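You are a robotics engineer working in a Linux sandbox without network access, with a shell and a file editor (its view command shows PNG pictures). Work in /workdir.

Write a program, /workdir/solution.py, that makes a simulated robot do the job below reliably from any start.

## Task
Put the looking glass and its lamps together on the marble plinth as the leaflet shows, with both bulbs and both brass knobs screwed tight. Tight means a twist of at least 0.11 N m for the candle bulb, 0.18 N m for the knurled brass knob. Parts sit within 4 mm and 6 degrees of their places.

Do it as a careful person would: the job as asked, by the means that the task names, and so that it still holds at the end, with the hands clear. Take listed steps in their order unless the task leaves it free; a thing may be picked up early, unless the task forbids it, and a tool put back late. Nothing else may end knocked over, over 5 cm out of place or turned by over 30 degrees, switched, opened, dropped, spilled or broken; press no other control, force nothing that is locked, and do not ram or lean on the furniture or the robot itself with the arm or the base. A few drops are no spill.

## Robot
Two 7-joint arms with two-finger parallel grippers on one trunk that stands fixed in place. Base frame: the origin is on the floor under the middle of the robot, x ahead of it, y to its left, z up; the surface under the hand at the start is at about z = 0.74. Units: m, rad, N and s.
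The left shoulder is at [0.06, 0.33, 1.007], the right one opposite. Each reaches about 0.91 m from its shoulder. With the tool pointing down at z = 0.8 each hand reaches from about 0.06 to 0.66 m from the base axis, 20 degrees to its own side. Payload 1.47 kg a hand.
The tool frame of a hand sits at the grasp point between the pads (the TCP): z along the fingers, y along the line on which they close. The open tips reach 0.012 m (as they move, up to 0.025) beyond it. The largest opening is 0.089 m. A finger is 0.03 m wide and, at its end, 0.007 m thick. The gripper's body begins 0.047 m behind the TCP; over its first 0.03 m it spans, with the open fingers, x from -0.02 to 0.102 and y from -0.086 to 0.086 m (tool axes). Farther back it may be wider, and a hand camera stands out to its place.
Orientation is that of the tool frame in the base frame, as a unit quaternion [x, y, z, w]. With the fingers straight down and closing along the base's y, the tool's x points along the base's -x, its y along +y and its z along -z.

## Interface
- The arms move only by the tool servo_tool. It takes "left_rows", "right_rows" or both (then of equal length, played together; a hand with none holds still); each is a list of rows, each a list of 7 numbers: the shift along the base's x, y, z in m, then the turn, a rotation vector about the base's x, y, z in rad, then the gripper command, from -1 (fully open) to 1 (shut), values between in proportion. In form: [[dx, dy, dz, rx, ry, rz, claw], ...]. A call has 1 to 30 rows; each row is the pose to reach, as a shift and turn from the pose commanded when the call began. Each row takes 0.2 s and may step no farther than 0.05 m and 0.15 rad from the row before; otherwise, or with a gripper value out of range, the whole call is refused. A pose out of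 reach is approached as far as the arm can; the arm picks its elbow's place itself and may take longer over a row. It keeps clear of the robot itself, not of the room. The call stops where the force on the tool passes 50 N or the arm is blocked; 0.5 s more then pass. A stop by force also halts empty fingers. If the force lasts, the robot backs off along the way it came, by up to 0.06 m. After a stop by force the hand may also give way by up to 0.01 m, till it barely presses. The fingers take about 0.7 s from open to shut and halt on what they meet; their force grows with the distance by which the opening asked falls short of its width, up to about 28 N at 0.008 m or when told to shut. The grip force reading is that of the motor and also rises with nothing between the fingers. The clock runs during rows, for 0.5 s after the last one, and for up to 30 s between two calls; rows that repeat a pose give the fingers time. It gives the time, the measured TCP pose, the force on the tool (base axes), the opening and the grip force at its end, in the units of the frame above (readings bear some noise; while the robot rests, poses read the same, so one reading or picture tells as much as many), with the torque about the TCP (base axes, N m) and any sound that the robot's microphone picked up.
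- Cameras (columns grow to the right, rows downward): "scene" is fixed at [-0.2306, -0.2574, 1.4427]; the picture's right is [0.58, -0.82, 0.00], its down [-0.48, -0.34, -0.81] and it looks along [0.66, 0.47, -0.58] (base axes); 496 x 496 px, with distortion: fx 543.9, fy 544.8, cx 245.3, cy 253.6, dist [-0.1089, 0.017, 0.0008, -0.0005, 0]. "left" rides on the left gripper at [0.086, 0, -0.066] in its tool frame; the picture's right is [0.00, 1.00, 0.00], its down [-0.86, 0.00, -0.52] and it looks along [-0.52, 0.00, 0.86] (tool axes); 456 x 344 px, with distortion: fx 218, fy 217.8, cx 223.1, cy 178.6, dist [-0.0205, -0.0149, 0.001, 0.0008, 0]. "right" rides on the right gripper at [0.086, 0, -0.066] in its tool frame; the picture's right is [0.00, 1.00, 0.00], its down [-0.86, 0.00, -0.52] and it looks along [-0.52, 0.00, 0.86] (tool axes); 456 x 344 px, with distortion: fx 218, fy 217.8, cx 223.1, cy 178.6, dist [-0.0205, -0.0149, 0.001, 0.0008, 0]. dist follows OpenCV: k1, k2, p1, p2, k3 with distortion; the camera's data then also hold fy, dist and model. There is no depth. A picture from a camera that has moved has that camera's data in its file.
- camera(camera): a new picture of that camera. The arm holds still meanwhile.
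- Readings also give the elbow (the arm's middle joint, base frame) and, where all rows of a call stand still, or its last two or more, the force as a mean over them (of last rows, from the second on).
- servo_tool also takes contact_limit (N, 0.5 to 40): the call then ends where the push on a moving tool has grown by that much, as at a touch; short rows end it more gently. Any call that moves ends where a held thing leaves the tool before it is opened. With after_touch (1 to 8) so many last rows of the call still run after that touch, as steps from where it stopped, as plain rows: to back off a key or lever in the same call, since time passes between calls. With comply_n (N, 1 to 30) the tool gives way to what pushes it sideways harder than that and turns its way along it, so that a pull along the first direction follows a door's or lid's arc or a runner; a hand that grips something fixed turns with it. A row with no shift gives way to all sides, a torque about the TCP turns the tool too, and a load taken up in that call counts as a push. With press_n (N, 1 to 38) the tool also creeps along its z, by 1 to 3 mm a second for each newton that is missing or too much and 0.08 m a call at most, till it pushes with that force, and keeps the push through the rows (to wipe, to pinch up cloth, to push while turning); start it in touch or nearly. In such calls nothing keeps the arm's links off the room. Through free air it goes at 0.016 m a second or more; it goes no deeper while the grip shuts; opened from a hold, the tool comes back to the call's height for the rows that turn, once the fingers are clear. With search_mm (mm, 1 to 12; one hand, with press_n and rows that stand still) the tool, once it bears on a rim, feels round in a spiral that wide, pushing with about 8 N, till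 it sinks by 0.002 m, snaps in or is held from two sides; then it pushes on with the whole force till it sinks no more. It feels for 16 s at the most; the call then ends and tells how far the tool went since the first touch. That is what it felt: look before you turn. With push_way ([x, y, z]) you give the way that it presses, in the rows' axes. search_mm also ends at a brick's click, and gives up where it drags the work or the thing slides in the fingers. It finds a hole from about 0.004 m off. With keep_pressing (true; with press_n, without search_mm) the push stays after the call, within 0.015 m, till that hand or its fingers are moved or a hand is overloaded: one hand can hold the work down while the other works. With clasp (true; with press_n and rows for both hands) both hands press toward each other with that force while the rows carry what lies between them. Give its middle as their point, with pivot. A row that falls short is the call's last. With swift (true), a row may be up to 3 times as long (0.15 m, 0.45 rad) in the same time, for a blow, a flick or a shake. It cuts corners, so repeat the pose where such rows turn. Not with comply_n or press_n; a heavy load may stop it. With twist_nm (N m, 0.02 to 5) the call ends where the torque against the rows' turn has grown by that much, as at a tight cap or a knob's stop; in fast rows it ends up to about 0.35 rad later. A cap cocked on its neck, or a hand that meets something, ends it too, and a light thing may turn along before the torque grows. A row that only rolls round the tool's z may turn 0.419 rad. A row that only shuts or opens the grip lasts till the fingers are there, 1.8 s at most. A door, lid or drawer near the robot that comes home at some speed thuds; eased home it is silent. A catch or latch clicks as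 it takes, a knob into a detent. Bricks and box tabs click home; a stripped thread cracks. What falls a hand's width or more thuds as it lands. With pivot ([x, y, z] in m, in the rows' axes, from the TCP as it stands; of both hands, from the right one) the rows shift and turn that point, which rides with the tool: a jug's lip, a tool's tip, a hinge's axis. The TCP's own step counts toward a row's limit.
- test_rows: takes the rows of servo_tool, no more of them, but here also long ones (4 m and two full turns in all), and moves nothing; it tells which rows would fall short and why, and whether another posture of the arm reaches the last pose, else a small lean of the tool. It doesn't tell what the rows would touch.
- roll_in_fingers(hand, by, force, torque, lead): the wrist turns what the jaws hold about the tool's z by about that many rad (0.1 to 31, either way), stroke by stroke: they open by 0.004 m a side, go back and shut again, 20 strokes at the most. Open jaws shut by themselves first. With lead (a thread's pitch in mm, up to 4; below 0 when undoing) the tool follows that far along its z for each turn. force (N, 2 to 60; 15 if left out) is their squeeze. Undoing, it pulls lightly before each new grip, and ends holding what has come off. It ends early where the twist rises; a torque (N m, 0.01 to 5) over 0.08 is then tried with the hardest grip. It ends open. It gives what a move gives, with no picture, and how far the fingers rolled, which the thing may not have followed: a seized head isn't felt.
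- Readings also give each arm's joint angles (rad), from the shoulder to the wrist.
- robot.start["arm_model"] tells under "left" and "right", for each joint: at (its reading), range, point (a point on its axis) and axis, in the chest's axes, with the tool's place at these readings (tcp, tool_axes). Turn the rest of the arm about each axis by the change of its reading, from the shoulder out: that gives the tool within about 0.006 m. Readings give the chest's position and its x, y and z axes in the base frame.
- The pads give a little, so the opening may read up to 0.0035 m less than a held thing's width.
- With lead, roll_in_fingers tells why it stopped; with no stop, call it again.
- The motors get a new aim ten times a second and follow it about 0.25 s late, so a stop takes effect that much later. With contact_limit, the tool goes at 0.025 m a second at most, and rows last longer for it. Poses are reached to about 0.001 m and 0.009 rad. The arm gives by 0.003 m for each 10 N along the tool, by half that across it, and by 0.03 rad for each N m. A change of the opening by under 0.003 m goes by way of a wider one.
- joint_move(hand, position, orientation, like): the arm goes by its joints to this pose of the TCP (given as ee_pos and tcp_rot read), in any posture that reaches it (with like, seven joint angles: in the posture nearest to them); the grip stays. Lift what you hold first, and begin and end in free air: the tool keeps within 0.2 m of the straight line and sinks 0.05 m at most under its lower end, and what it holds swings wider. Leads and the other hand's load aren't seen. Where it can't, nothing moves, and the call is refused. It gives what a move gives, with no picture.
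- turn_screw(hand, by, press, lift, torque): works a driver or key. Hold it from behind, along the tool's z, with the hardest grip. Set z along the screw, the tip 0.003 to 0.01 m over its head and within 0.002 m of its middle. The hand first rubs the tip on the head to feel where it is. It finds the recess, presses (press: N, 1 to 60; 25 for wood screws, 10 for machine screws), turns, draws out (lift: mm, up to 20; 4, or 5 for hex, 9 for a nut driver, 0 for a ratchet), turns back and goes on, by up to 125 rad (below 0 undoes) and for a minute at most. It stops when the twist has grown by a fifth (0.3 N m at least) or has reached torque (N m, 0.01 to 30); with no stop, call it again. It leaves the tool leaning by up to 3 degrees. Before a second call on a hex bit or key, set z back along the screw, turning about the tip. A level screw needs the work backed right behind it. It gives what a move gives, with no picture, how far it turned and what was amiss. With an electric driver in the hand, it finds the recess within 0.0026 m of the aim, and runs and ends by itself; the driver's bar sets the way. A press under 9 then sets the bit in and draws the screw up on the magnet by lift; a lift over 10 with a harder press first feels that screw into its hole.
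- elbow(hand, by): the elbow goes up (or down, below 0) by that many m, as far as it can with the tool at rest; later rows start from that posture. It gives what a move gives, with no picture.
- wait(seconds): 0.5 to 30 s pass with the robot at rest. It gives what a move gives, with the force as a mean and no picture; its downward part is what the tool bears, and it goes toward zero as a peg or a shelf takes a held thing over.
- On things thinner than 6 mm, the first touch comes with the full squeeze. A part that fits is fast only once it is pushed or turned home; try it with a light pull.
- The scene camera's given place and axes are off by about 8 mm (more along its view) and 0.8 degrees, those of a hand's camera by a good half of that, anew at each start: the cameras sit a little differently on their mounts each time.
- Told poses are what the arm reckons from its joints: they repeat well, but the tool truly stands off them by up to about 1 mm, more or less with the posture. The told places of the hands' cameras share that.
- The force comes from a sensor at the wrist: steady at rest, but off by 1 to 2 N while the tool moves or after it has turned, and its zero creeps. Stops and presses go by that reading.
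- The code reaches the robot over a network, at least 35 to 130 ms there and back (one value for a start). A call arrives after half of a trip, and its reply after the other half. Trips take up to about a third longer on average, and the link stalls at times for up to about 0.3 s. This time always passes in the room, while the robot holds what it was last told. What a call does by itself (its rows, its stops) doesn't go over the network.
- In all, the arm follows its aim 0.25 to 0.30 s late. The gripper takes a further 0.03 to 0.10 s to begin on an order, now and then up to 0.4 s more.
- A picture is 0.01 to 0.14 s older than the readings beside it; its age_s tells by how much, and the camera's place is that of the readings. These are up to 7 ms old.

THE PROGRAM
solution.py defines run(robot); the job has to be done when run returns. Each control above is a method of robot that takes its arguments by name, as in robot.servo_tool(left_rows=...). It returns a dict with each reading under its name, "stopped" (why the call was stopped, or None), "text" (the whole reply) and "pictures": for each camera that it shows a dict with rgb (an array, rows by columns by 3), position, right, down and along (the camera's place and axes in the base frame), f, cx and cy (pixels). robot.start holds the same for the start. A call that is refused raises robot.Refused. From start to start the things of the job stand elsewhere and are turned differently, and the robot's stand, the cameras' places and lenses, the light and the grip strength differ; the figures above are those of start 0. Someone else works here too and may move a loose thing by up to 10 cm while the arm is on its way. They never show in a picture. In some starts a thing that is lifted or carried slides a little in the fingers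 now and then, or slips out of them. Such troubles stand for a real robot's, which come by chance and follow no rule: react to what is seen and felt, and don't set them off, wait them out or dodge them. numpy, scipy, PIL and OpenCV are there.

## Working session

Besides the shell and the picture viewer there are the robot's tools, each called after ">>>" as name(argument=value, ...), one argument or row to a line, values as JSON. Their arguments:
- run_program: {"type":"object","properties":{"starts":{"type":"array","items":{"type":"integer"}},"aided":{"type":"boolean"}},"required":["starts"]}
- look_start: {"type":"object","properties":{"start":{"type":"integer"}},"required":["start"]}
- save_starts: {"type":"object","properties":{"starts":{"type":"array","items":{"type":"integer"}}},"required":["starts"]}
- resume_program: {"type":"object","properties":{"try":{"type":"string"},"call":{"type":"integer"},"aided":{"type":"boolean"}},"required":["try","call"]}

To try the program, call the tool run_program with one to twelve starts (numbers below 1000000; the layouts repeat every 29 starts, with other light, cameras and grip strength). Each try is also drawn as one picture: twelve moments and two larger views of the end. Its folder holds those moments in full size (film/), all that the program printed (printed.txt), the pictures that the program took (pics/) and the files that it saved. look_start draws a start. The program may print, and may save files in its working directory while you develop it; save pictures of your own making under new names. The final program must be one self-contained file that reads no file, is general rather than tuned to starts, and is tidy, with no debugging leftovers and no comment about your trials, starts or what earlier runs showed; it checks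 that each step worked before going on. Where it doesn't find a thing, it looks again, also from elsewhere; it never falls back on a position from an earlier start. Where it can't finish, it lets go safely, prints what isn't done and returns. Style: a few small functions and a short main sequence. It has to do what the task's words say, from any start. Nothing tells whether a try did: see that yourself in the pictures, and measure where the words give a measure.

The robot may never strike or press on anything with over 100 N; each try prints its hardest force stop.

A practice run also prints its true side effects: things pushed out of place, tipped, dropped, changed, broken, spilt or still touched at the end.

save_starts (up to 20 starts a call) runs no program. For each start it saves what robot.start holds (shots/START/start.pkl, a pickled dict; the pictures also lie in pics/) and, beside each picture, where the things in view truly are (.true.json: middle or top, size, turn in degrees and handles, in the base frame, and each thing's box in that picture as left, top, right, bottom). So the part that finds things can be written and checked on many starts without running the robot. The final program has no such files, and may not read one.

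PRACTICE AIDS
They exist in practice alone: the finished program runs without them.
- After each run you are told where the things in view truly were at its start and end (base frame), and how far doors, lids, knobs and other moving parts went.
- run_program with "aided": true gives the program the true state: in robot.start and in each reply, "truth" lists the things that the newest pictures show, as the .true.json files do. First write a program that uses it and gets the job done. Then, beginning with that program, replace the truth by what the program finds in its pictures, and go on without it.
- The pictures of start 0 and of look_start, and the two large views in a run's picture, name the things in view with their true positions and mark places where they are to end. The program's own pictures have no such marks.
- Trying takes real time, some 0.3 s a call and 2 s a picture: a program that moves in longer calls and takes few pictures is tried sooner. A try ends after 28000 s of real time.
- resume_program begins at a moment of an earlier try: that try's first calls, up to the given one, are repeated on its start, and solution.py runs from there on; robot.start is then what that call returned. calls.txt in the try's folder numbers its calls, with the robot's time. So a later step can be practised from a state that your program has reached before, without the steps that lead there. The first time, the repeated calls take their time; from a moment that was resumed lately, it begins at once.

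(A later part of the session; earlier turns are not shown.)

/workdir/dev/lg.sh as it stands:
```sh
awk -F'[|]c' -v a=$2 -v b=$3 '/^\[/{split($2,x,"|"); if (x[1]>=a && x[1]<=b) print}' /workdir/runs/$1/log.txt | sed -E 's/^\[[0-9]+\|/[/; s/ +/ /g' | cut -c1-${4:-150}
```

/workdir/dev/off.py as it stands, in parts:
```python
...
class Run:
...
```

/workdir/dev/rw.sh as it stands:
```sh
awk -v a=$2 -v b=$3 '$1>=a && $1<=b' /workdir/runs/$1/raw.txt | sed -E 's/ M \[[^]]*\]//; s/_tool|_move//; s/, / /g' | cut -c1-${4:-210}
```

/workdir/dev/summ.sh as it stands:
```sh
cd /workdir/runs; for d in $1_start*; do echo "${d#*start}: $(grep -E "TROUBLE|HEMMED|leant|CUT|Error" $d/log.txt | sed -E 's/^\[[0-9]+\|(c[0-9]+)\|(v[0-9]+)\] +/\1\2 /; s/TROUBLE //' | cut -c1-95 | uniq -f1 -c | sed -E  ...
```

>>> run_program(
  starts=[90,97,112,96,109,111,116,113,115,119,129,139],
  aided=true,
)

```text
start 90: the program ran to its end; ended at 1798 s after 821 calls; force stops 0; side effects: none; picture: runs/030_start90/film.png
truly, at the start (base frame, m): frosted lamp shade middle [0.514, -0.304, 0.766], turned 172.0 degrees; grooved post middle [0.525, 0.518, 0.758], turned -90.0 degrees; frosted lamp shade middle [0.621, -0.113, 0.805], turned -117.0 degrees; grooved post middle [0.525, 0.448, 0.758], turned -90.0 degrees; two-sided mirror pane middle [0.685, 0.453, 0.823], turned -90.0 degrees; top rail middle [0.461, 0.16, 0.756], turned -35.0 degrees; candle bulb middle [0.695, 0.153, 0.794], turned -107.0 degrees; knurled brass knob middle [0.492, 0.026, 0.762], turned -132.0 degrees; candle bulb middle [0.743, -0.106, 0.758], turned -78.0 degrees; knurled brass knob middle [0.504, -0.111, 0.762], turned 154.0 degrees; green felt board middle [0.555, 0.168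, 0.756], turned -90.0 degrees; marble plinth middle [0.615, 0.168, 0.778], turned -90.0 degrees
truly, at the end (base frame, m): frosted lamp shade middle [0.644, 0.224, 0.838], turned 99.0 degrees; grooved post middle [0.637, 0.164, 0.856], turned -96.0 degrees; frosted lamp shade middle [0.615, -0.044, 0.838], turned 9.0 degrees; grooved post middle [0.622, 0.016, 0.856], turned 83.0 degrees; two-sided mirror pane middle [0.629, 0.09, 0.853], turned 84.0 degrees; top rail middle [0.628, 0.089, 0.938], turned -96.0 degrees; candle bulb middle [0.615, -0.043, 0.837], turned 130.0 degrees; knurled brass knob middle [0.622, 0.016, 0.96], turned 83.0 degrees; candle bulb middle [0.644, 0.223, 0.836], turned -125.0 degrees; knurled brass knob middle [0.541, 0.51, 0.762], turned -11.0 degrees; pink t-shirt middle [0.834, -0.356, 0.781], its own corners (two of the hem, then the upper outer ends) [[0.915, -0.359, 0.745], [0.829, -0.379, 0.746], [0.814, -0.274, 0.755], [0.892, -0.415, 0.75]], the middle of its top edge [0.739, -0.302, 0.745], 16% lying open; small washing tub middle [0.84, -0.352, 0.785], turned 90.0 degrees; green felt board middle [0.555, 0.168, 0.756], turned -90.0 degrees
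truly, parts that move: pedal bin lid turns from 0 (shut) to 94 (open) degrees: -0 at the start, -0 to -0 on the way, -0 at the end

start 97: the program ran to its end; ended at 1901 s after 843 calls; force stops 0; side effects: none; picture: runs/030_start97/film.png
truly, at the start (base frame, m): frosted lamp shade middle [0.395, -0.243, 0.805], turned 127.0 degrees; grooved post middle [0.375, 0.468, 0.758], turned -90.0 degrees; frosted lamp shade middle [0.483, -0.154, 0.805], turned 52.0 degrees; grooved post middle [0.375, 0.398, 0.758], turned -90.0 degrees; two-sided mirror pane middle [0.535, 0.403, 0.823], turned -90.0 degrees; top rail middle [0.393, 0.265, 0.756], turned 90.0 degrees; candle bulb middle [0.532, -0.247, 0.794], turned 92.0 degrees; knurled brass knob middle [0.273, 0.045, 0.762], turned -100.0 degrees; candle bulb middle [0.305, -0.26, 0.794], turned -158.0 degrees; knurled brass knob middle [0.517, -0.083, 0.762], turned 41.0 degrees; marble plinth middle [0.465, 0.118, 0.778], turned -90.0 degrees; green felt board middle [0.405, 0.118, 0.756], turned -90.0 degrees; looking glass leaflet middle [0.724, 0.085, 0.873], turned -96.0 degrees; pink t-shirt middle [0.684, -0.406, 0.781], its own corners (two of the hem, then the upper outer ends) [[0.765, -0.409, 0.745], [0.679, -0.429, 0.746], [0.664, -0.324, 0.755], [0.742, -0.465, 0.75]], the middle of its top edge [0.589, -0.352, 0.745], 16% lying open; small washing tub middle [0.69, -0.402, 0.785], turned 90.0 degrees
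truly, at the end (base frame, m): frosted lamp shade middle [0.465, 0.252, 0.838], turned 157.0 degrees; grooved post middle [0.465, 0.192, 0.856], turned -93.0 degrees; frosted lamp shade middle [0.466, -0.016, 0.838], turned 52.0 degrees; grooved post middle [0.465, 0.045, 0.856], turned 88.0 degrees; two-sided mirror pane middle [0.465, 0.118, 0.853], turned 90.0 degrees; top rail middle [0.464, 0.118, 0.938], turned -89.0 degrees; candle bulb middle [0.465, -0.016, 0.837], turned 155.0 degrees; knurled brass knob middle [0.465, 0.192, 0.96], turned -123.0 degrees; candle bulb middle [0.465, 0.252, 0.837], turned 84.0 degrees; knurled brass knob middle [0.465, 0.045, 0.96], turned 4.0 degrees; pink t-shirt middle [0.684, -0.406, 0.781], its own corners (two of the hem, then the upper outer ends) [[0.765, -0.409, 0.745], [0.679, -0.429, 0.746], [0.664, -0.324, 0.755], [0.742, -0.465, 0.75]], the middle of its top edge [0.589, -0.352, 0.745], 16% lying open; small washing tub middle [0.69, -0.402, 0.785], turned 90.0 degrees
truly, parts that move: pedal bin lid turns from 0 (shut) to 94 (open) degrees: -0 at the start, -0 to -0 on the way, -0 at the end

start 112: the program ran to its end; ended at 2348 s after 1056 calls; force stops 0; side effects: none; picture: runs/030_start112/film.png
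truly, at the start (base frame, m): frosted lamp shade middle [0.383, -0.019, 0.805], turned 159.0 degrees; grooved post middle [0.425, 0.468, 0.758], turned -90.0 degrees; frosted lamp shade middle [0.505, -0.37, 0.766], turned -2.0 degrees; grooved post middle [0.425, 0.398, 0.758], turned -90.0 degrees; two-sided mirror pane middle [0.585, 0.403, 0.823], turned -90.0 degrees; top rail middle [0.367, 0.115, 0.756], turned 180.0 degrees; candle bulb middle [0.313, -0.212, 0.794], turned 85.0 degrees; knurled brass knob middle [0.419, 0.265, 0.762], turned -1.0 degrees; candle bulb middle [0.428, -0.113, 0.794], turned -74.0 degrees; knurled brass knob middle [0.656, 0.082, 0.754], turned -148.0 degrees; marble plinth middle [0.515, 0.118, 0.778], turned -90.0 degrees; green felt board middle [0.455, 0.118, 0.756], turned -90.0 degrees; looking glass leaflet middle [0.771, 0.02, 0.873], turned -85.0 degrees
truly, at the end (base frame, m): frosted lamp shade middle [0.516, -0.015, 0.838], turned -67.0 degrees; grooved post middle [0.515, 0.193, 0.856], turned -93.0 degrees; frosted lamp shade middle [0.515, 0.252, 0.838], turned 47.0 degrees; grooved post middle [0.515, 0.045, 0.856], turned 88.0 degrees; two-sided mirror pane middle [0.515, 0.12, 0.853], turned -90.0 degrees; top rail middle [0.515, 0.118, 0.938], turned 91.0 degrees; candle bulb middle [0.515, 0.253, 0.837], turned 11.0 degrees; knurled brass knob middle [0.515, 0.045, 0.96], turned -46.0 degrees; candle bulb middle [0.515, -0.015, 0.837], turned -57.0 degrees; knurled brass knob middle [0.515, 0.193, 0.96], turned 110.0 degrees; pink t-shirt middle [0.734, -0.406, 0.781], its own corners (two of the hem, then the upper outer ends) [[0.815, -0.409, 0.745], [0.729, -0.429, 0.746], [0.714, -0.324, 0.755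], [0.792, -0.465, 0.75]], the middle of its top edge [0.639, -0.352, 0.745], 16% lying open; small washing tub middle [0.74, -0.402, 0.785], turned 90.0 degrees
truly, parts that move: pedal bin lid turns from 0 (shut) to 94 (open) degrees: -0 at the start, -0 to -0 on the way, -0 at the end

start 96: the program ran to its end; ended at 1710 s after 724 calls; force stops 0; side effects: none; picture: runs/030_start96/film.png
truly, at the start (base frame, m): frosted lamp shade middle [0.434, -0.26, 0.766], turned 171.0 degrees; grooved post middle [0.375, 0.568, 0.758], turned -90.0 degrees; frosted lamp shade middle [0.25, 0.105, 0.805], turned -156.0 degrees; grooved post middle [0.375, 0.498, 0.758], turned -90.0 degrees; two-sided mirror pane middle [0.535, 0.503, 0.823], turned -90.0 degrees; top rail middle [0.276, 0.285, 0.756], turned -99.0 degrees; candle bulb middle [0.386, -0.086, 0.794], turned 28.0 degrees; knurled brass knob middle [0.371, 0.172, 0.762], turned 76.0 degrees; candle bulb middle [0.535, -0.189, 0.786], turned -136.0 degrees; knurled brass knob middle [0.555, 0.028, 0.762], turned 130.0 degrees; marble plinth middle [0.465, 0.218, 0.778], turned -90.0 degrees; green felt board middle [0.405, 0.218, 0.756], turned -90.0 degrees; looking glass leaflet middle [0.695, 0.159, 0.873], turned -91.0 degrees
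truly, at the end (base frame, m): frosted lamp shade middle [0.466, 0.352, 0.838], turned -124.0 degrees; grooved post middle [0.465, 0.292, 0.856], turned -93.0 degrees; frosted lamp shade middle [0.464, 0.084, 0.838], turned -111.0 degrees; grooved post middle [0.465, 0.144, 0.856], turned 88.0 degrees; two-sided mirror pane middle [0.465, 0.218, 0.853], turned -90.0 degrees; top rail middle [0.464, 0.219, 0.938], turned 91.0 degrees; candle bulb middle [0.465, 0.084, 0.836], turned -46.0 degrees; knurled brass knob middle [0.465, 0.144, 0.96], turned 99.0 degrees; candle bulb middle [0.465, 0.352, 0.836], turned -15.0 degrees; knurled brass knob middle [0.465, 0.292, 0.96], turned -179.0 degrees; pink t-shirt middle [0.684, -0.306, 0.781], its own corners (two of the hem, then the upper outer ends) [[0.765, -0.31, 0.745], [0.679, -0.329, 0.746], [0.663, -0.224, 0.755], [0.742, -0.365, 0.75]], the middle of its top edge [0.589, -0.253, 0.745], 16% lying open; small washing tub middle [0.69, -0.302, 0.785], turned 90.0 degrees; looking glass leaflet middle [0.695, 0.159, 0.873], turned -91.0 degrees; marble plinth middle [0.465, 0.218, 0.778], turned -90.0 degrees
truly, parts that move: pedal bin lid turns from 0 (shut) to 94 (open) degrees: -0 at the start, -0 to -0 on the way, -0 at the end

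start 109: the program ran to its end; ended at 1746 s after 722 calls; force stops 0; side effects: none; picture: runs/030_start109/film.png
truly, at the start (base frame, m): frosted lamp shade middle [0.5, -0.106, 0.805], turned 16.0 degrees; grooved post middle [0.425, 0.468, 0.758], turned -90.0 degrees; frosted lamp shade middle [0.427, -0.226, 0.805], turned -131.0 degrees; grooved post middle [0.425, 0.398, 0.758], turned -90.0 degrees; two-sided mirror pane middle [0.585, 0.403, 0.823], turned -90.0 degrees; top rail middle [0.318, 0.083, 0.756], turned 94.0 degrees; candle bulb middle [0.414, 0.024, 0.794], turned 60.0 degrees; knurled brass knob middle [0.298, -0.2, 0.762], turned 110.0 degrees; candle bulb middle [0.605, -0.054, 0.794], turned 86.0 degrees; knurled brass knob middle [0.638, -0.174, 0.754], turned -149.0 degrees; marble plinth middle [0.515, 0.118, 0.778], turned -90.0 degrees; green felt board middle [0.455, 0.118, 0.756], turned -90.0 degrees; looking glass leaflet middle [0.768, 0.117, 0.873], turned -94.0 degrees
truly, at the end (base frame, m): frosted lamp shade middle [0.516, -0.016, 0.838], turned 16.0 degrees; grooved post middle [0.515, 0.192, 0.856], turned -93.0 degrees; frosted lamp shade middle [0.515, 0.253, 0.838], turned -103.0 degrees; grooved post middle [0.515, 0.044, 0.856], turned 88.0 degrees; two-sided mirror pane middle [0.515, 0.118, 0.853], turned 90.0 degrees; top rail middle [0.515, 0.117, 0.938], turned -89.0 degrees; candle bulb middle [0.515, 0.252, 0.836], turned 66.0 degrees; knurled brass knob middle [0.515, 0.192, 0.96], turned 106.0 degrees; candle bulb middle [0.515, -0.016, 0.837], turned -90.0 degrees; knurled brass knob middle [0.515, 0.044, 0.96], turned -10.0 degrees; pink t-shirt middle [0.734,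 -0.406, 0.781], its own corners (two of the hem, then the upper outer ends) [[0.815, -0.409, 0.745], [0.729, -0.429, 0.746], [0.714, -0.324, 0.755], [0.792, -0.465, 0.75]], the middle of its top edge [0.639, -0.352, 0.745], 16% lying open; small washing tub middle [0.74, -0.402, 0.785], turned 90.0 degrees
truly, parts that move: pedal bin lid turns from 0 (shut) to 94 (open) degrees: -0 at the start, -0 to -0 on the way, -0 at the end

start 111: the program ran to its end; ended at 1805 s after 733 calls; force stops 0; side effects: none; picture: runs/030_start111/film.png
truly, at the start (base frame, m): frosted lamp shade middle [0.578, -0.22, 0.805], turned 115.0 degrees; grooved post middle [0.425, 0.468, 0.758], turned -90.0 degrees; frosted lamp shade middle [0.48, -0.25, 0.805], turned -174.0 degrees; grooved post middle [0.425, 0.398, 0.758], turned -90.0 degrees; two-sided mirror pane middle [0.585, 0.403, 0.823], turned -90.0 degrees; top rail middle [0.401, 0.023, 0.756], turned 99.0 degrees; candle bulb middle [0.466, -0.097, 0.794], turned 166.0 degrees; knurled brass knob middle [0.282, -0.269, 0.754], turned -120.0 degrees; candle bulb middle [0.411, -0.174, 0.794], turned -155.0 degrees; knurled brass knob middle [0.422, 0.24, 0.762], turned 80.0 degrees; marble plinth middle [0.515, 0.118, 0.778], turned -90.0 degrees; green felt board middle [0.455, 0.118, 0.756], turned -90.0 degrees; looking glass leaflet middle [0.757, 0.092, 0.873], turned -92.0 degrees
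truly, at the end (base frame, m): frosted lamp shade middle [0.515, -0.017, 0.838], turned 54.0 degrees; grooved post middle [0.515, 0.192, 0.856], turned -93.0 degrees; frosted lamp shade middle [0.516, 0.252, 0.838], turned -23.0 degrees; grooved post middle [0.515, 0.045, 0.856], turned 88.0 degrees; two-sided mirror pane middle [0.515, 0.118, 0.853], turned -90.0 degrees; top rail middle [0.514, 0.118, 0.938], turned 91.0 degrees; candle bulb middle [0.515, -0.016, 0.837], turned 168.0 degrees; knurled brass knob middle [0.515, 0.192, 0.96], turned 49.0 degrees; candle bulb middle [0.515, 0.252, 0.837], turned -17.0 degrees; knurled brass knob middle [0.515, 0.045, 0.96], turned 16.0 degrees; pink t-shirt middle [0.734, -0.406, 0.781], its own corners (two of the hem, then the upper outer ends) [[0.815, -0.409, 0.745], [0.729, -0.429, 0.746], [0.714, -0.324, 0.755], [0.792, -0.465, 0.75]], the middle of its top edge [0.639, -0.352, 0.745], 16% lying open; small washing tub middle [0.74, -0.402, 0.785], turned 90.0 degrees
truly, parts that move: pedal bin lid turns from 0 (shut) to 94 (open) degrees: -0 at the start, -0 to -0 on the way, -0 at the end

start 116: the program ran to its end; ended at 1523 s after 613 calls; force stops 0; side effects: none; picture: runs/030_start116/film.png
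truly, at the start (base frame, m): frosted lamp shade middle [0.326, 0.123, 0.805], turned -113.0 degrees; grooved post middle [0.375, 0.568, 0.758], turned -90.0 degrees; frosted lamp shade middle [0.413, 0.0, 0.805], turned 95.0 degrees; grooved post middle [0.375, 0.498, 0.758], turned -90.0 degrees; two-sided mirror pane middle [0.535, 0.503, 0.823], turned -90.0 degrees; top rail middle [0.36, 0.276, 0.756], turned 102.0 degrees; candle bulb middle [0.546, 0.178, 0.794], turned 65.0 degrees; knurled brass knob middle [0.391, -0.141, 0.762], turned -78.0 degrees; candle bulb middle [0.269, -0.183, 0.786], turned -145.0 degrees; knurled brass knob middle [0.46, -0.083, 0.762], turned -58.0 degrees; marble plinth middle [0.465, 0.218, 0.778], turned -90.0 degrees; green felt board middle [0.405, 0.218, 0.756], turned -90.0 degrees; looking glass leaflet middle [0.719, 0.194, 0.873], turned -96.0 degrees
truly, at the end (base frame, m): frosted lamp shade middle [0.466, 0.352, 0.838], turned 97.0 degrees; grooved post middle [0.466, 0.292, 0.856], turned -93.0 degrees; frosted lamp shade middle [0.465, 0.084, 0.838], turned -100.0 degrees; grooved post middle [0.466, 0.144, 0.856], turned 88.0 degrees; two-sided mirror pane middle [0.465, 0.218, 0.853], turned -90.0 degrees; top rail middle [0.465, 0.217, 0.938], turned -90.0 degrees; candle bulb middle [0.465, 0.084, 0.836], turned 36.0 degrees; knurled brass knob middle [0.466, 0.292, 0.96], turned 122.0 degrees; candle bulb middle [0.466, 0.352, 0.837], turned -22.0 degrees; knurled brass knob middle [0.466, 0.144, 0.96], turned -92.0 degrees; pink t-shirt middle [0.684, -0.306, 0.781], its own corners (two of the hem, then the upper outer ends) [[0.765, -0.31, 0.745], [0.679, -0.329, 0.746], [0.663, -0.224, 0.755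], [0.742, -0.365, 0.75]], the middle of its top edge [0.589, -0.253, 0.745], 16% lying open; small washing tub middle [0.69, -0.302, 0.785], turned 90.0 degrees; looking glass leaflet middle [0.719, 0.194, 0.873], turned -96.0 degrees; marble plinth middle [0.465, 0.218, 0.778], turned -90.0 degrees
truly, parts that move: pedal bin lid turns from 0 (shut) to 94 (open) degrees: -0 at the start, -0 to -0 on the way, -0 at the end

start 113: the program ran to its end; ended at 1862 s after 834 calls; force stops 0; side effects: none; picture: runs/030_start113/film.png
truly, at the start (base frame, m): frosted lamp shade middle [0.547, -0.101, 0.805], turned 80.0 degrees; grooved post middle [0.375, 0.518, 0.758], turned -90.0 degrees; frosted lamp shade middle [0.385, -0.301, 0.797], turned -144.0 degrees; grooved post middle [0.375, 0.448, 0.758], turned -90.0 degrees; two-sided mirror pane middle [0.535, 0.453, 0.823], turned -90.0 degrees; top rail middle [0.26, 0.26, 0.756], turned -55.0 degrees; candle bulb middle [0.371, 0.151, 0.794], turned -169.0 degrees; knurled brass knob middle [0.55, 0.212, 0.762], turned 148.0 degrees; candle bulb middle [0.273, -0.148, 0.794], turned -172.0 degrees; knurled brass knob middle [0.398, -0.035, 0.762], turned -14.0 degrees; marble plinth middle [0.465, 0.168, 0.778], turned -90.0 degrees; green felt board middle [0.405, 0.168, 0.756], turned -90.0 degrees; looking glass leaflet middle [0.71, 0.188, 0.873], turned -90.0 degrees; pink t-shirt middle [0.684, -0.356, 0.781], its own corners (two of the hem, then the upper outer ends) [[0.765, -0.359, 0.745], [0.679, -0.379, 0.746], [0.664, -0.274, 0.755], [0.742, -0.415, 0.75]], the middle of its top edge [0.589, -0.302, 0.745], 16% lying open; small washing tub middle [0.69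, -0.352, 0.785], turned 90.0 degrees
truly, at the end (base frame, m): frosted lamp shade middle [0.465, 0.035, 0.838], turned -126.0 degrees; grooved post middle [0.465, 0.242, 0.856], turned -93.0 degrees; frosted lamp shade middle [0.464, 0.302, 0.838], turned 95.0 degrees; grooved post middle [0.466, 0.095, 0.856], turned 88.0 degrees; two-sided mirror pane middle [0.465, 0.168, 0.853], turned 90.0 degrees; top rail middle [0.464, 0.168, 0.938], turned -90.0 degrees; candle bulb middle [0.465, 0.034, 0.836], turned -4.0 degrees; knurled brass knob middle [0.466, 0.242, 0.96], turned 169.0 degrees; candle bulb middle [0.465, 0.302, 0.836], turned -168.0 degrees; knurled brass knob middle [0.466, 0.095, 0.96], turned -166.0 degrees; pink t-shirt middle [0.684, -0.356, 0.781], its own corners (two of the hem, then the upper outer ends) [[0.765, -0.359, 0.745], [0.679, -0.379, 0.746], [0.664, -0.274, 0.755], [0.742, -0.415, 0.75]], the middle of its top edge [0.589, -0.302, 0.745], 16% lying open; small washing tub middle [0.69, -0.352, 0.785], turned 90.0 degrees; looking glass leaflet middle [0.71, 0.188, 0.873], turned -90.0 degrees
truly, parts that move: pedal bin lid turns from 0 (shut) to 94 (open) degrees: -0 at the start, -0 to -0 on the way, -0 at the end

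start 115: the program ran to its end; ended at 2097 s after 995 calls; force stops 0; side effects: none; picture: runs/030_start115/film.png
truly, at the start (base frame, m): frosted lamp shade middle [0.409, 0.039, 0.805], turned -168.0 degrees; grooved post middle [0.525, 0.568, 0.758], turned -90.0 degrees; frosted lamp shade middle [0.598, -0.251, 0.797], turned 168.0 degrees; grooved post middle [0.525, 0.498, 0.758], turned -90.0 degrees; two-sided mirror pane middle [0.685, 0.503, 0.823], turned -90.0 degrees; top rail middle [0.446, 0.16, 0.756], turned -1.0 degrees; candle bulb middle [0.587, -0.029, 0.794], turned 152.0 degrees; knurled brass knob middle [0.706, 0.33, 0.762], turned -90.0 degrees; candle bulb middle [0.663, -0.13, 0.794], turned -127.0 degrees; knurled brass knob middle [0.711, 0.256, 0.762], turned 9.0 degrees; green felt board middle [0.555, 0.218, 0.756], turned -90.0 degrees; marble plinth middle [0.615, 0.218, 0.778], turned -90.0 degrees
truly, at the end (base frame, m): frosted lamp shade middle [0.615, 0.084, 0.838], turned 135.0 degrees; frosted lamp shade middle [0.615, 0.352, 0.838], turned -146.0 degrees; grooved post middle [0.615, 0.145, 0.856], turned 88.0 degrees; top rail middle [0.615, 0.219, 0.938], turned -89.0 degrees; candle bulb middle [0.615, 0.084, 0.836], turned 153.0 degrees; knurled brass knob middle [0.615, 0.292, 0.96], turned 101.0 degrees; knurled brass knob middle [0.615, 0.145, 0.96], turned -145.0 degrees; pink t-shirt middle [0.834, -0.306, 0.781], its own corners (two of the hem, then the upper outer ends) [[0.915, -0.309, 0.745], [0.829, -0.329, 0.746], [0.813, -0.224, 0.755], [0.892, -0.365, 0.75]], the middle of its top edge [0.739, -0.252, 0.745], 16% lying open; marble plinth middle [0.615, 0.218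, 0.778], turned -90.0 degrees; looking glass leaflet middle [0.884, 0.287, 0.873], turned -86.0 degrees; small washing tub middle [0.84, -0.302, 0.785], turned 90.0 degrees; green felt board middle [0.555, 0.218, 0.756], turned -90.0 degrees
truly, parts that move: pedal bin lid turns from 0 (shut) to 94 (open) degrees: -0 at the start, -0 to -0 on the way, -0 at the end

start 119: the program ran to its end; ended at 1955 s after 823 calls; force stops 0; side effects: none; picture: runs/030_start119/film.png
truly, at the start (base frame, m): frosted lamp shade middle [0.514, -0.304, 0.766], turned 172.0 degrees; grooved post middle [0.525, 0.518, 0.758], turned -90.0 degrees; frosted lamp shade middle [0.621, -0.113, 0.805], turned -117.0 degrees; grooved post middle [0.525, 0.448, 0.758], turned -90.0 degrees; two-sided mirror pane middle [0.685, 0.453, 0.823], turned -90.0 degrees; top rail middle [0.461, 0.16, 0.756], turned -35.0 degrees; candle bulb middle [0.695, 0.153, 0.794], turned -107.0 degrees; knurled brass knob middle [0.492, 0.026, 0.762], turned -132.0 degrees; candle bulb middle [0.743, -0.106, 0.758], turned -78.0 degrees; knurled brass knob middle [0.504, -0.111, 0.762], turned 154.0 degrees; green felt board middle [0.555, 0.168, 0.756], turned -90.0 degrees; marble plinth middle [0.615, 0.168, 0.778], turned -90.0 degrees
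truly, at the end (base frame, m): frosted lamp shade middle [0.616, 0.302, 0.838], turned -131.0 degrees; grooved post middle [0.615, 0.242, 0.856], turned -93.0 degrees; frosted lamp shade middle [0.615, 0.034, 0.838], turned 108.0 degrees; grooved post middle [0.615, 0.095, 0.856], turned 88.0 degrees; two-sided mirror pane middle [0.615, 0.168, 0.853], turned -90.0 degrees; top rail middle [0.615, 0.167, 0.938], turned 90.0 degrees; candle bulb middle [0.614, 0.034, 0.837], turned 136.0 degrees; knurled brass knob middle [0.616, 0.095, 0.96], turned 87.0 degrees; candle bulb middle [0.615, 0.302, 0.836], turned 121.0 degrees; knurled brass knob middle [0.616, 0.242, 0.96], turned 72.0 degrees; pink t-shirt middle [0.834, -0.356, 0.781], its own corners (two of the hem, then the upper outer ends) [[0.915, -0.359, 0.745], [0.829, -0.379, 0.746], [0.814, -0.274, 0.755], [0.892, -0.415, 0.75]], the middle of its top edge [0.739, -0.302, 0.745], 16% lying open; small washing tub middle [0.84, -0.352, 0.785], turned 90.0 degrees; marble plinth middle [0.615, 0.168, 0.778], turned -90.0 degrees; looking glass leaflet middle [0.872, 0.214, 0.873], turned -90.0 degrees
truly, parts that move: pedal bin lid turns from 0 (shut) to 94 (open) degrees: -0 at the start, -0 to -0 on the way, -0 at the end

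start 129: the program ran to its end; ended at 2216 s after 1020 calls; force stops 0; side effects: none; picture: runs/030_start129/film.png
truly, at the start (base frame, m): frosted lamp shade middle [0.595, -0.313, 0.797], turned 80.0 degrees; grooved post middle [0.525, 0.518, 0.758], turned -90.0 degrees; frosted lamp shade middle [0.601, -0.162, 0.805], turned 111.0 degrees; grooved post middle [0.525, 0.448, 0.758], turned -90.0 degrees; two-sided mirror pane middle [0.685, 0.453, 0.823], turned -90.0 degrees; top rail middle [0.508, 0.226, 0.756], turned 100.0 degrees; candle bulb middle [0.729, -0.174, 0.786], turned 118.0 degrees; knurled brass knob middle [0.373, 0.315, 0.754], turned 74.0 degrees; candle bulb middle [0.417, -0.125, 0.794], turned 178.0 degrees; knurled brass knob middle [0.534, -0.129, 0.762], turned -87.0 degrees; green felt board middle [0.555, 0.168, 0.756], turned -90.0 degrees; marble plinth middle [0.615, 0.168, 0.778], turned -90.0 degrees
truly, at the end (base frame, m): frosted lamp shade middle [0.615, 0.302, 0.838], turned -74.0 degrees; grooved post middle [0.614, 0.243, 0.856], turned -93.0 degrees; frosted lamp shade middle [0.615, 0.034, 0.838], turned 94.0 degrees; grooved post middle [0.615, 0.095, 0.856], turned 89.0 degrees; two-sided mirror pane middle [0.615, 0.168, 0.853], turned -90.0 degrees; top rail middle [0.614, 0.169, 0.938], turned 91.0 degrees; candle bulb middle [0.615, 0.035, 0.837], turned 175.0 degrees; knurled brass knob middle [0.614, 0.243, 0.96], turned -179.0 degrees; candle bulb middle [0.614, 0.303, 0.837], turned -20.0 degrees; knurled brass knob middle [0.615, 0.095, 0.96], turned -138.0 degrees; pink t-shirt middle [0.834, -0.356, 0.781], its own corners (two of the hem, then the upper outer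 ends) [[0.915, -0.359, 0.745], [0.829, -0.379, 0.746], [0.814, -0.274, 0.755], [0.892, -0.415, 0.75]], the middle of its top edge [0.739, -0.302, 0.745], 16% lying open; small washing tub middle [0.84, -0.352, 0.785], turned 90.0 degrees; marble plinth middle [0.615, 0.169, 0.778], turned -90.0 degrees
truly, parts that move: pedal bin lid turns from 0 (shut) to 94 (open) degrees: -0 at the start, -0 to -0 on the way, -0 at the end

start 139: the program ran to its end; ended at 1740 s after 745 calls; force stops 0; side effects: none; picture: runs/030_start139/film.png
truly, at the start (base frame, m): frosted lamp shade middle [0.523, -0.116, 0.805], turned 159.0 degrees; grooved post middle [0.375, 0.518, 0.758], turned -90.0 degrees; frosted lamp shade middle [0.356, -0.22, 0.805], turned 88.0 degrees; grooved post middle [0.375, 0.448, 0.758], turned -90.0 degrees; two-sided mirror pane middle [0.535, 0.453, 0.823], turned -90.0 degrees; top rail middle [0.383, 0.072, 0.756], turned -86.0 degrees; candle bulb middle [0.248, -0.165, 0.794], turned -70.0 degrees; knurled brass knob middle [0.541, -0.19, 0.762], turned 172.0 degrees; candle bulb middle [0.597, -0.122, 0.786], turned 12.0 degrees; knurled brass knob middle [0.345, 0.258, 0.762], turned -37.0 degrees; marble plinth middle [0.465, 0.168, 0.778], turned -90.0 degrees; green felt board middle [0.405, 0.168, 0.756], turned -90.0 degrees; looking glass leaflet middle [0.722, 0.201, 0.873], turned -97.0 degrees
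truly, at the end (base frame, m): frosted lamp shade middle [0.464, 0.034, 0.838], turned -20.0 degrees; grooved post middle [0.465, 0.242, 0.856], turned -93.0 degrees; frosted lamp shade middle [0.465, 0.303, 0.838], turned 44.0 degrees; grooved post middle [0.465, 0.094, 0.856], turned 88.0 degrees; two-sided mirror pane middle [0.465, 0.168, 0.853], turned 90.0 degrees; top rail middle [0.464, 0.167, 0.938], turned 90.0 degrees; candle bulb middle [0.465, 0.302, 0.837], turned 127.0 degrees; knurled brass knob middle [0.465, 0.242, 0.96], turned 86.0 degrees; candle bulb middle [0.465, 0.034, 0.837], turned -149.0 degrees; knurled brass knob middle [0.465, 0.094, 0.96], turned 111.0 degrees; pink t-shirt middle [0.684, -0.356, 0.781], its own corners (two of the hem, then the upper outer ends) [[0.765, -0.359, 0.745], [0.679, -0.379, 0.746], [0.664, -0.274, 0.755], [0.742, -0.415, 0.75]], the middle of its top edge [0.589, -0.302, 0.745], 16% lying open; small washing tub middle [0.69, -0.352, 0.785], turned 90.0 degrees; looking glass leaflet middle [0.722, 0.201, 0.873], turned -97.0 degrees
truly, parts that move: pedal bin lid turns from 0 (shut) to 94 (open) degrees: -0 at the start, -0 to -0 on the way, -0 at the end
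```

```bash
cd /workdir; sh dev/summ.sh 030 8; sh dev/lg.sh 030_start90 700 830 150 | grep -v "found" | head -70
```

```text
109:  1
111:  1
112: 1 c332v72 the post is not where it was seen;1 c539v109 plan left pick [0.653 0.079] yaw 30 tilt 15 c 5.3 -> [0.37  0.46  0.777] lean 180  HEM;1 c551v111 the fingers missed the knob;1 c574v116 plan left pick [0.656 0.08 ] yaw 0 tilt 15 c 6.9 -> [0.37  0.46  0.777] lean 180  HEMM;1 c586v118 the fingers missed the knob;1 c609v123 plan left pick [0.663 0.079] yaw -90 tilt 0 c 6.6 -> [0.37  0.46  0.777] lean 180  HEM;1 c616v124 the hand met something on its way to the knob;1 c681v141 plan left pick [0.662 0.078] yaw 30 tilt 0 c 7.1 -> [0.37  0.46  0.777] lean 180  HEMM; 1
113:  1
115: 1 c283v64 the knob slipped out of the fingers;1 c521v108 the post slipped out of the fingers;1 c625v124 the post does not go into its place;1 c879v166 the knob does not go into its place; 1
116:  1
119: 1 c742v143 plan left pick [ 0.503 -0.112] yaw 165 tilt 0 c 2.3 -> [0.44  0.3   0.748] lean 0  HEM; 1
129: 1 c299v48 the bulb does not go into its place;1 c466v68 the shade does not go into its place;1 c688v102 the post does not go into its place; 1
139: 1 c305v66 the post slipped out of the fingers; 1
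90: 1 c775v149 plan left pick [ 0.503 -0.111] yaw -165 tilt 0 c 2.5 -> [0.54  0.51  0.748] lean 0  HE;1 c814v155 servo_tool left ['the left forearm leant on something, up to 20 N', 'stopped in row 6 ;1 c814v155 stopped in row 6 (left hand): the arm was blocked; the commanded pose is now the measu;1 c815v155 servo_tool left ['the left forearm leant on something, up to 29 N', 'stopped in row 2 ;1 c815v155 stopped in row 2 (left hand): the arm was blocked; the commanded pose is now the measu;1 c816v155 servo_tool left ['the left forearm leant on something, up to 38 N', 'stopped in row 2 ;1 c816v155 stopped in row 2 (left hand): the arm was blocked; the commanded pose is now the measu;1 c817v155 servo_tool left ['the left forearm leant on something, up to 41 N', 'stopped in row 2 ; 0
96:  1
97: 1 c399v84 the post slipped out of the fingers; 1
[c712|v138] plan left pick [0.491 0.027] yaw 90 tilt 0 c 0.2 -> [0.614 0.094 0.946] lean 0 FINAL 
[c723|v140] approach knob@[0.4917 0.0266 0.7627] lean 0.0 ERR [-0.3 0.6 0.7] true tilt 0 like [0.68, 0.72]
[c729|v140] lower -> 5.6 [0.2, 0.0, 0.2]
[c730|v140] roll_in_fingers left ['fingers rolled: 18.5', 'strokes: 7']
[c731|v140] roll_in_fingers left ['fingers rolled: 15.708', 'strokes: 6']
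[c732|v140] roll_in_fingers left ['fingers rolled: 4.084', 'strokes: 4', 'stopped: it turns too hard, or the strokes slip, at about 0.32 N m']
[c733|v140] screw -> True dz -5.5
[c738|v142] confirm 0.77 [ 0. -0.3 0. ] goal knob@[0.6142 0.0943 0.9607] lean 0.0 ERR [-0.8 0.3 0.7] true tilt 0
[c738|v142] SQUARE [('post', [0.615, 0.242, 0.856], -90.0, 0), ('post', [0.615, 0.094, 0.856], 88.0, 0), ('rail', [0.614, 0.167, 0.938], -91.0, 0)]
[c750|v144] confirm 0.79 [-1. -1. 0.] goal rail@[0.6142 0.1683 0.938 ] lean 0.0 ERR [0.2 1.3 0. ] true tilt 0 yaw -90.0/-90.0
[c750|v144] == MOVE knob [0.6141 0.2423 0.946 ] real 2275 cpu 234
[c766|v148] plan left pick [ 0.503 -0.111] yaw 0 tilt 0 c 2.8 -> [0.614 0.242 0.946] lean 0 FINAL 
[c775|v149] approach REPLAN knob@[ 0.5028 -0.1107 0.7627] lean 0.0 ERR [-1.2 0.3 0.7] true tilt 0 like [0.43, 0.63]
[c775|v149] plan left pick [ 0.503 -0.111] yaw -165 tilt 0 c 2.5 -> [0.54 0.51 0.748] lean 0 HEMMED
[c786|v151] approach knob@[ 0.5031 -0.1102 0.7627] lean 0.0 ERR [-0.9 0.8 0.7] true tilt 0 like [0.74, 0.47]
[c793|v151] lower -> 0.1 [-0.1, -0.1, 0.1]
[c813|v155] plan left pick [0.54 0.51] yaw 135 tilt 0 c 0.1 -> [0.614 0.242 0.946] lean 0 FINAL 
[c814|v155] servo_tool left ['the left forearm leant on something, up to 20 N', 'stopped in row 6 (left hand): the arm was blocked; the commanded pose
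[c814|v155] TROUBLE stopped in row 6 (left hand): the arm was blocked; the commanded pose is now the measured one
[c815|v155] servo_tool left ['the left forearm leant on something, up to 29 N', 'stopped in row 2 (left hand): the arm was blocked; the commanded pose
[c815|v155] TROUBLE stopped in row 2 (left hand): the arm was blocked; the commanded pose is now the measured one
[c816|v155] servo_tool left ['the left forearm leant on something, up to 38 N', 'stopped in row 2 (left hand): the arm was blocked; the commanded pose
[c816|v155] TROUBLE stopped in row 2 (left hand): the arm was blocked; the commanded pose is now the measured one
[c817|v155] servo_tool left ['the left forearm leant on something, up to 41 N', 'stopped in row 2 (left hand): the arm was blocked (forearm on somethi
[c817|v155] TROUBLE stopped in row 2 (left hand): the arm was blocked (forearm on something outside); the commanded pose is now the measured one
[c818|v155] servo_tool left ['the left forearm leant on something, up to 43 N', 'stopped in row 2 (left hand): the arm was blocked; the commanded pose
[c818|v155] TROUBLE stopped in row 2 (left hand): the arm was blocked; the commanded pose is now the measured one
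[c818|v155] plan left pick [0.54 0.51] yaw -90 tilt 0 c 0.1 -> [0.614 0.242 0.946] lean 0 FINAL 
[c819|v155] servo_tool left ['the left forearm leant on something, up to 36 N', 'stopped in row 2 (left hand): the arm was blocked; the commanded pose
[c819|v155] TROUBLE stopped in row 2 (left hand): the arm was blocked; the commanded pose is now the measured one
[c819|v155] SURVEY
[c820|v155] servo_tool left ['the left forearm leant on something, up to 32 N', 'stopped in row 2 (left hand): the arm was blocked (forearm on somethi
[c820|v155] TROUBLE stopped in row 2 (left hand): the arm was blocked (forearm on something outside); the commanded pose is now the measured one
[c820|v155] Error Traceback (most recent call last):
[c821|v155] servo_tool left ['the left forearm leant on something, up to 73 N', 'stopped in row 2 (left hand): the arm was blocked (forearm on somethi
[c821|v155] TROUBLE stopped in row 2 (left hand): the arm was blocked (forearm on something outside); the commanded pose is now the measured one
[c821|v155] END real 2416 cpu 260
```

```bash
cd /workdir && sh dev/rw.sh 030_start90 789 821 190 | sed -E 's/ left//; s/ w [0-9. ]+q/ q/' ; cd dev; python - <<'E'
from off import *
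R=Run(30,90)
for n in range(146,155):
    d=R.L[n]; print(n,d['call'],[(t['name'][-5:],np.round(t['centre'],3).tolist()) for t in d['truth'] if t['name'][-4:] in('rail','inth')])
E
```

```text
789 servo 1735.0 [0.503 -0.1097 1.049] F [0.1 0.1 -1.0] q [0.737 0.583 0.077 1.002 -0.04 1.56 -2.079] el [0.209 0.1891 1.223] 
790 joint 1738.3 [0.5404 0.5108 1.05] F [-0.1 0.2 0.5] q [0.367 0.164 -0.794 1.658 0.115 1.372 0.079] el [0.1521 0.3351 1.29] 
791 servo 1740.8 [0.5408 0.5107 0.831] F [-0.5 0.4 0.4] q [0.309 0.419 -0.71 2.03 0.365 0.82 -0.091] el [0.2189 0.3152 1.258] 
792 servo 1743.0 [0.5404 0.5105 0.7991] F [0.1 0.0 -0.9] q [0.295 0.49 -0.688 2.044 0.442 0.759 -0.141] el [0.2361 0.311 1.246] 
793 servo 1745.7 [0.5406 0.5105 0.7913] F [-0.1 -0.1 0.1] q [0.284 0.506 -0.674 2.044 0.456 0.744 -0.152] el [0.24 0.312 1.2431] stopped in row 11 (left hand): the force o
794 servo 1746.7 [0.5406 0.5105 0.7913] F [-0.3 -0.2 -0.1] q [0.284 0.506 -0.674 2.044 0.456 0.744 -0.152] el [0.24 0.312 1.2431] 
795 servo 1747.7 [0.5405 0.5105 0.7913] F [-0.3 0.0 -0.2] q [0.279 0.503 -0.67 2.049 0.464 0.738 -0.161] el [0.2391 0.3131 1.2441] 
796 servo 1749.1 [0.5407 0.5099 0.8316] F [-0.1 0.2 0.0] q [0.319 0.417 -0.723 2.037 0.379 0.819 -0.105] el [0.2181 0.3141 1.259] 
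797 servo 1751.5 [0.5406 0.5102 1.05] F [0.0 -0.2 -0.2] q [0.38 0.159 -0.805 1.665 0.112 1.363 0.08] el [0.15 0.3351 1.2909] 
798 joint 1754.7 [0.522 0.1898 1.0496] F [0.0 -0.1 -0.3] q [-0.552 -0.045 0.794 1.854 0.113 1.274 -0.522] el [0.0989 0.31 1.301] 
799 joint 1757.5 [0.5052 0.4601 1.0499] F [0.1 -0.6 -0.6] q [-1.098 -0.079 0.78 1.864 0.061 1.332 -2.335] el [0.0991 0.326 1.3019] 
800 servo 1759.3 [0.5197 0.4644 0.931] F [-0.3 -0.3 -0.6] q [-1.038 0.093 0.771 2.068 -0.073 1.007 -2.231] el [0.1241 0.3671 1.2949] 
801 servo 1760.5 [0.5195 0.4644 0.9311] F [-0.2 -0.2 -0.3] q [-1.038 0.091 0.771 2.07 -0.072 1.007 -2.232] el [0.1241 0.3671 1.2949] 
804 joint 1764.8 [0.692 0.1888 0.9371] F [0.3 14.8 8.0] q [0.183 0.663 0.005 1.196 0.094 1.286 -1.033] el [0.278 0.2892 1.206] 
805 joint 1766.2 [0.5842 0.4901 0.9311] F [-0.6 -0.3 -0.1] q [0.202 0.335 -0.569 1.775 0.208 1.087 -0.86] el [0.201 0.3302 1.2692] 
808 joint 1769.7 [0.5607 0.5561 0.9307] F [0.0 -0.1 -0.4] q [0.305 0.417 -0.853 1.761 0.347 1.121 0.485] el [0.215 0.322 1.261] 
811 joint 1773.6 [0.4947 0.531 0.931] F [0.1 -0.7 -1.0] q [0.468 0.105 -0.925 2.073 0.101 1.002 2.208] el [0.1341 0.3402 1.2951] 
814 servo 1784.2 [0.4666 0.5164 0.9958] F [0.0 -0.5 -0.8] q [0.487 -0.155 -0.867 2.066 -0.131 1.171 2.386] el [0.068 0.3709 1.302] stopped in row 6 (left hand): the arm was
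815 servo 1785.1 [0.4668 0.5158 0.9979] F [-0.4 -0.6 -1.0] q [0.485 -0.155 -0.866 2.059 -0.131 1.18 2.386] el [0.068 0.3709 1.302] stopped in row 2 (left hand): the arm was
816 servo 1786.0 [0.4666 0.5146 0.9993] F [0.2 -0.4 -1.1] q [0.485 -0.157 -0.86 2.058 -0.133 1.185 2.388] el [0.068 0.3709 1.302] stopped in row 2 (left hand): the arm was 
817 servo 1786.8 [0.4663 0.5113 1.0012] F [0.1 -0.4 -1.2] q [0.485 -0.162 -0.85 2.056 -0.14 1.196 2.391] el [0.0671 0.3709 1.3019] stopped in row 2 (left hand): the arm was
818 servo 1788.0 [0.4658 0.5087 1.0023] F [-0.2 -0.5 -0.9] q [0.485 -0.164 -0.845 2.054 -0.141 1.203 2.395] el [0.0661 0.3709 1.302] stopped in row 2 (left hand): the arm w
819 servo 1794.8 [0.4657 0.5075 1.0043] F [0.0 -0.5 -1.0] q [0.485 -0.166 -0.84 2.051 -0.145 1.211 2.396] el [0.0661 0.3709 1.302] stopped in row 2 (left hand): the arm was
820 servo 1796.6 [0.4703 0.4951 1.0036] F [-0.3 -0.5 -0.8] q [0.492 -0.157 -0.817 2.047 -0.14 1.215 2.416] el [0.0687 0.3688 1.302] stopped in row 2 (left hand): the arm wa
821 servo 1797.8 [0.4696 0.4937 1.017] F [0.0 -0.5 -0.9] q [0.489 -0.171 -0.805 2.019 -0.147 1.255 2.424] el [0.0659 0.3701 1.3017] stopped in row 2 (left hand): the arm wa
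146 763 [(' rail', [0.614, 0.167, 0.938]), ('linth', [0.615, 0.168, 0.778])]
147 766 [(' rail', [0.614, 0.167, 0.938]), ('linth', [0.615, 0.168, 0.778])]
148 773 [(' rail', [0.614, 0.167, 0.938]), ('linth', [0.615, 0.168, 0.778])]
149 781 [(' rail', [0.614, 0.167, 0.938]), ('linth', [0.615, 0.168, 0.778])]
150 785 [(' rail', [0.614, 0.167, 0.938]), ('linth', [0.615, 0.168, 0.778])]
151 803 [(' rail', [0.614, 0.167, 0.938]), ('linth', [0.615, 0.168, 0.778])]
152 807 [(' rail', [0.628, 0.089, 0.938]), ('linth', [0.629, 0.09, 0.778])]
153 810 [(' rail', [0.628, 0.089, 0.938])]
154 813 [(' rail', [0.628, 0.089, 0.938])]
```

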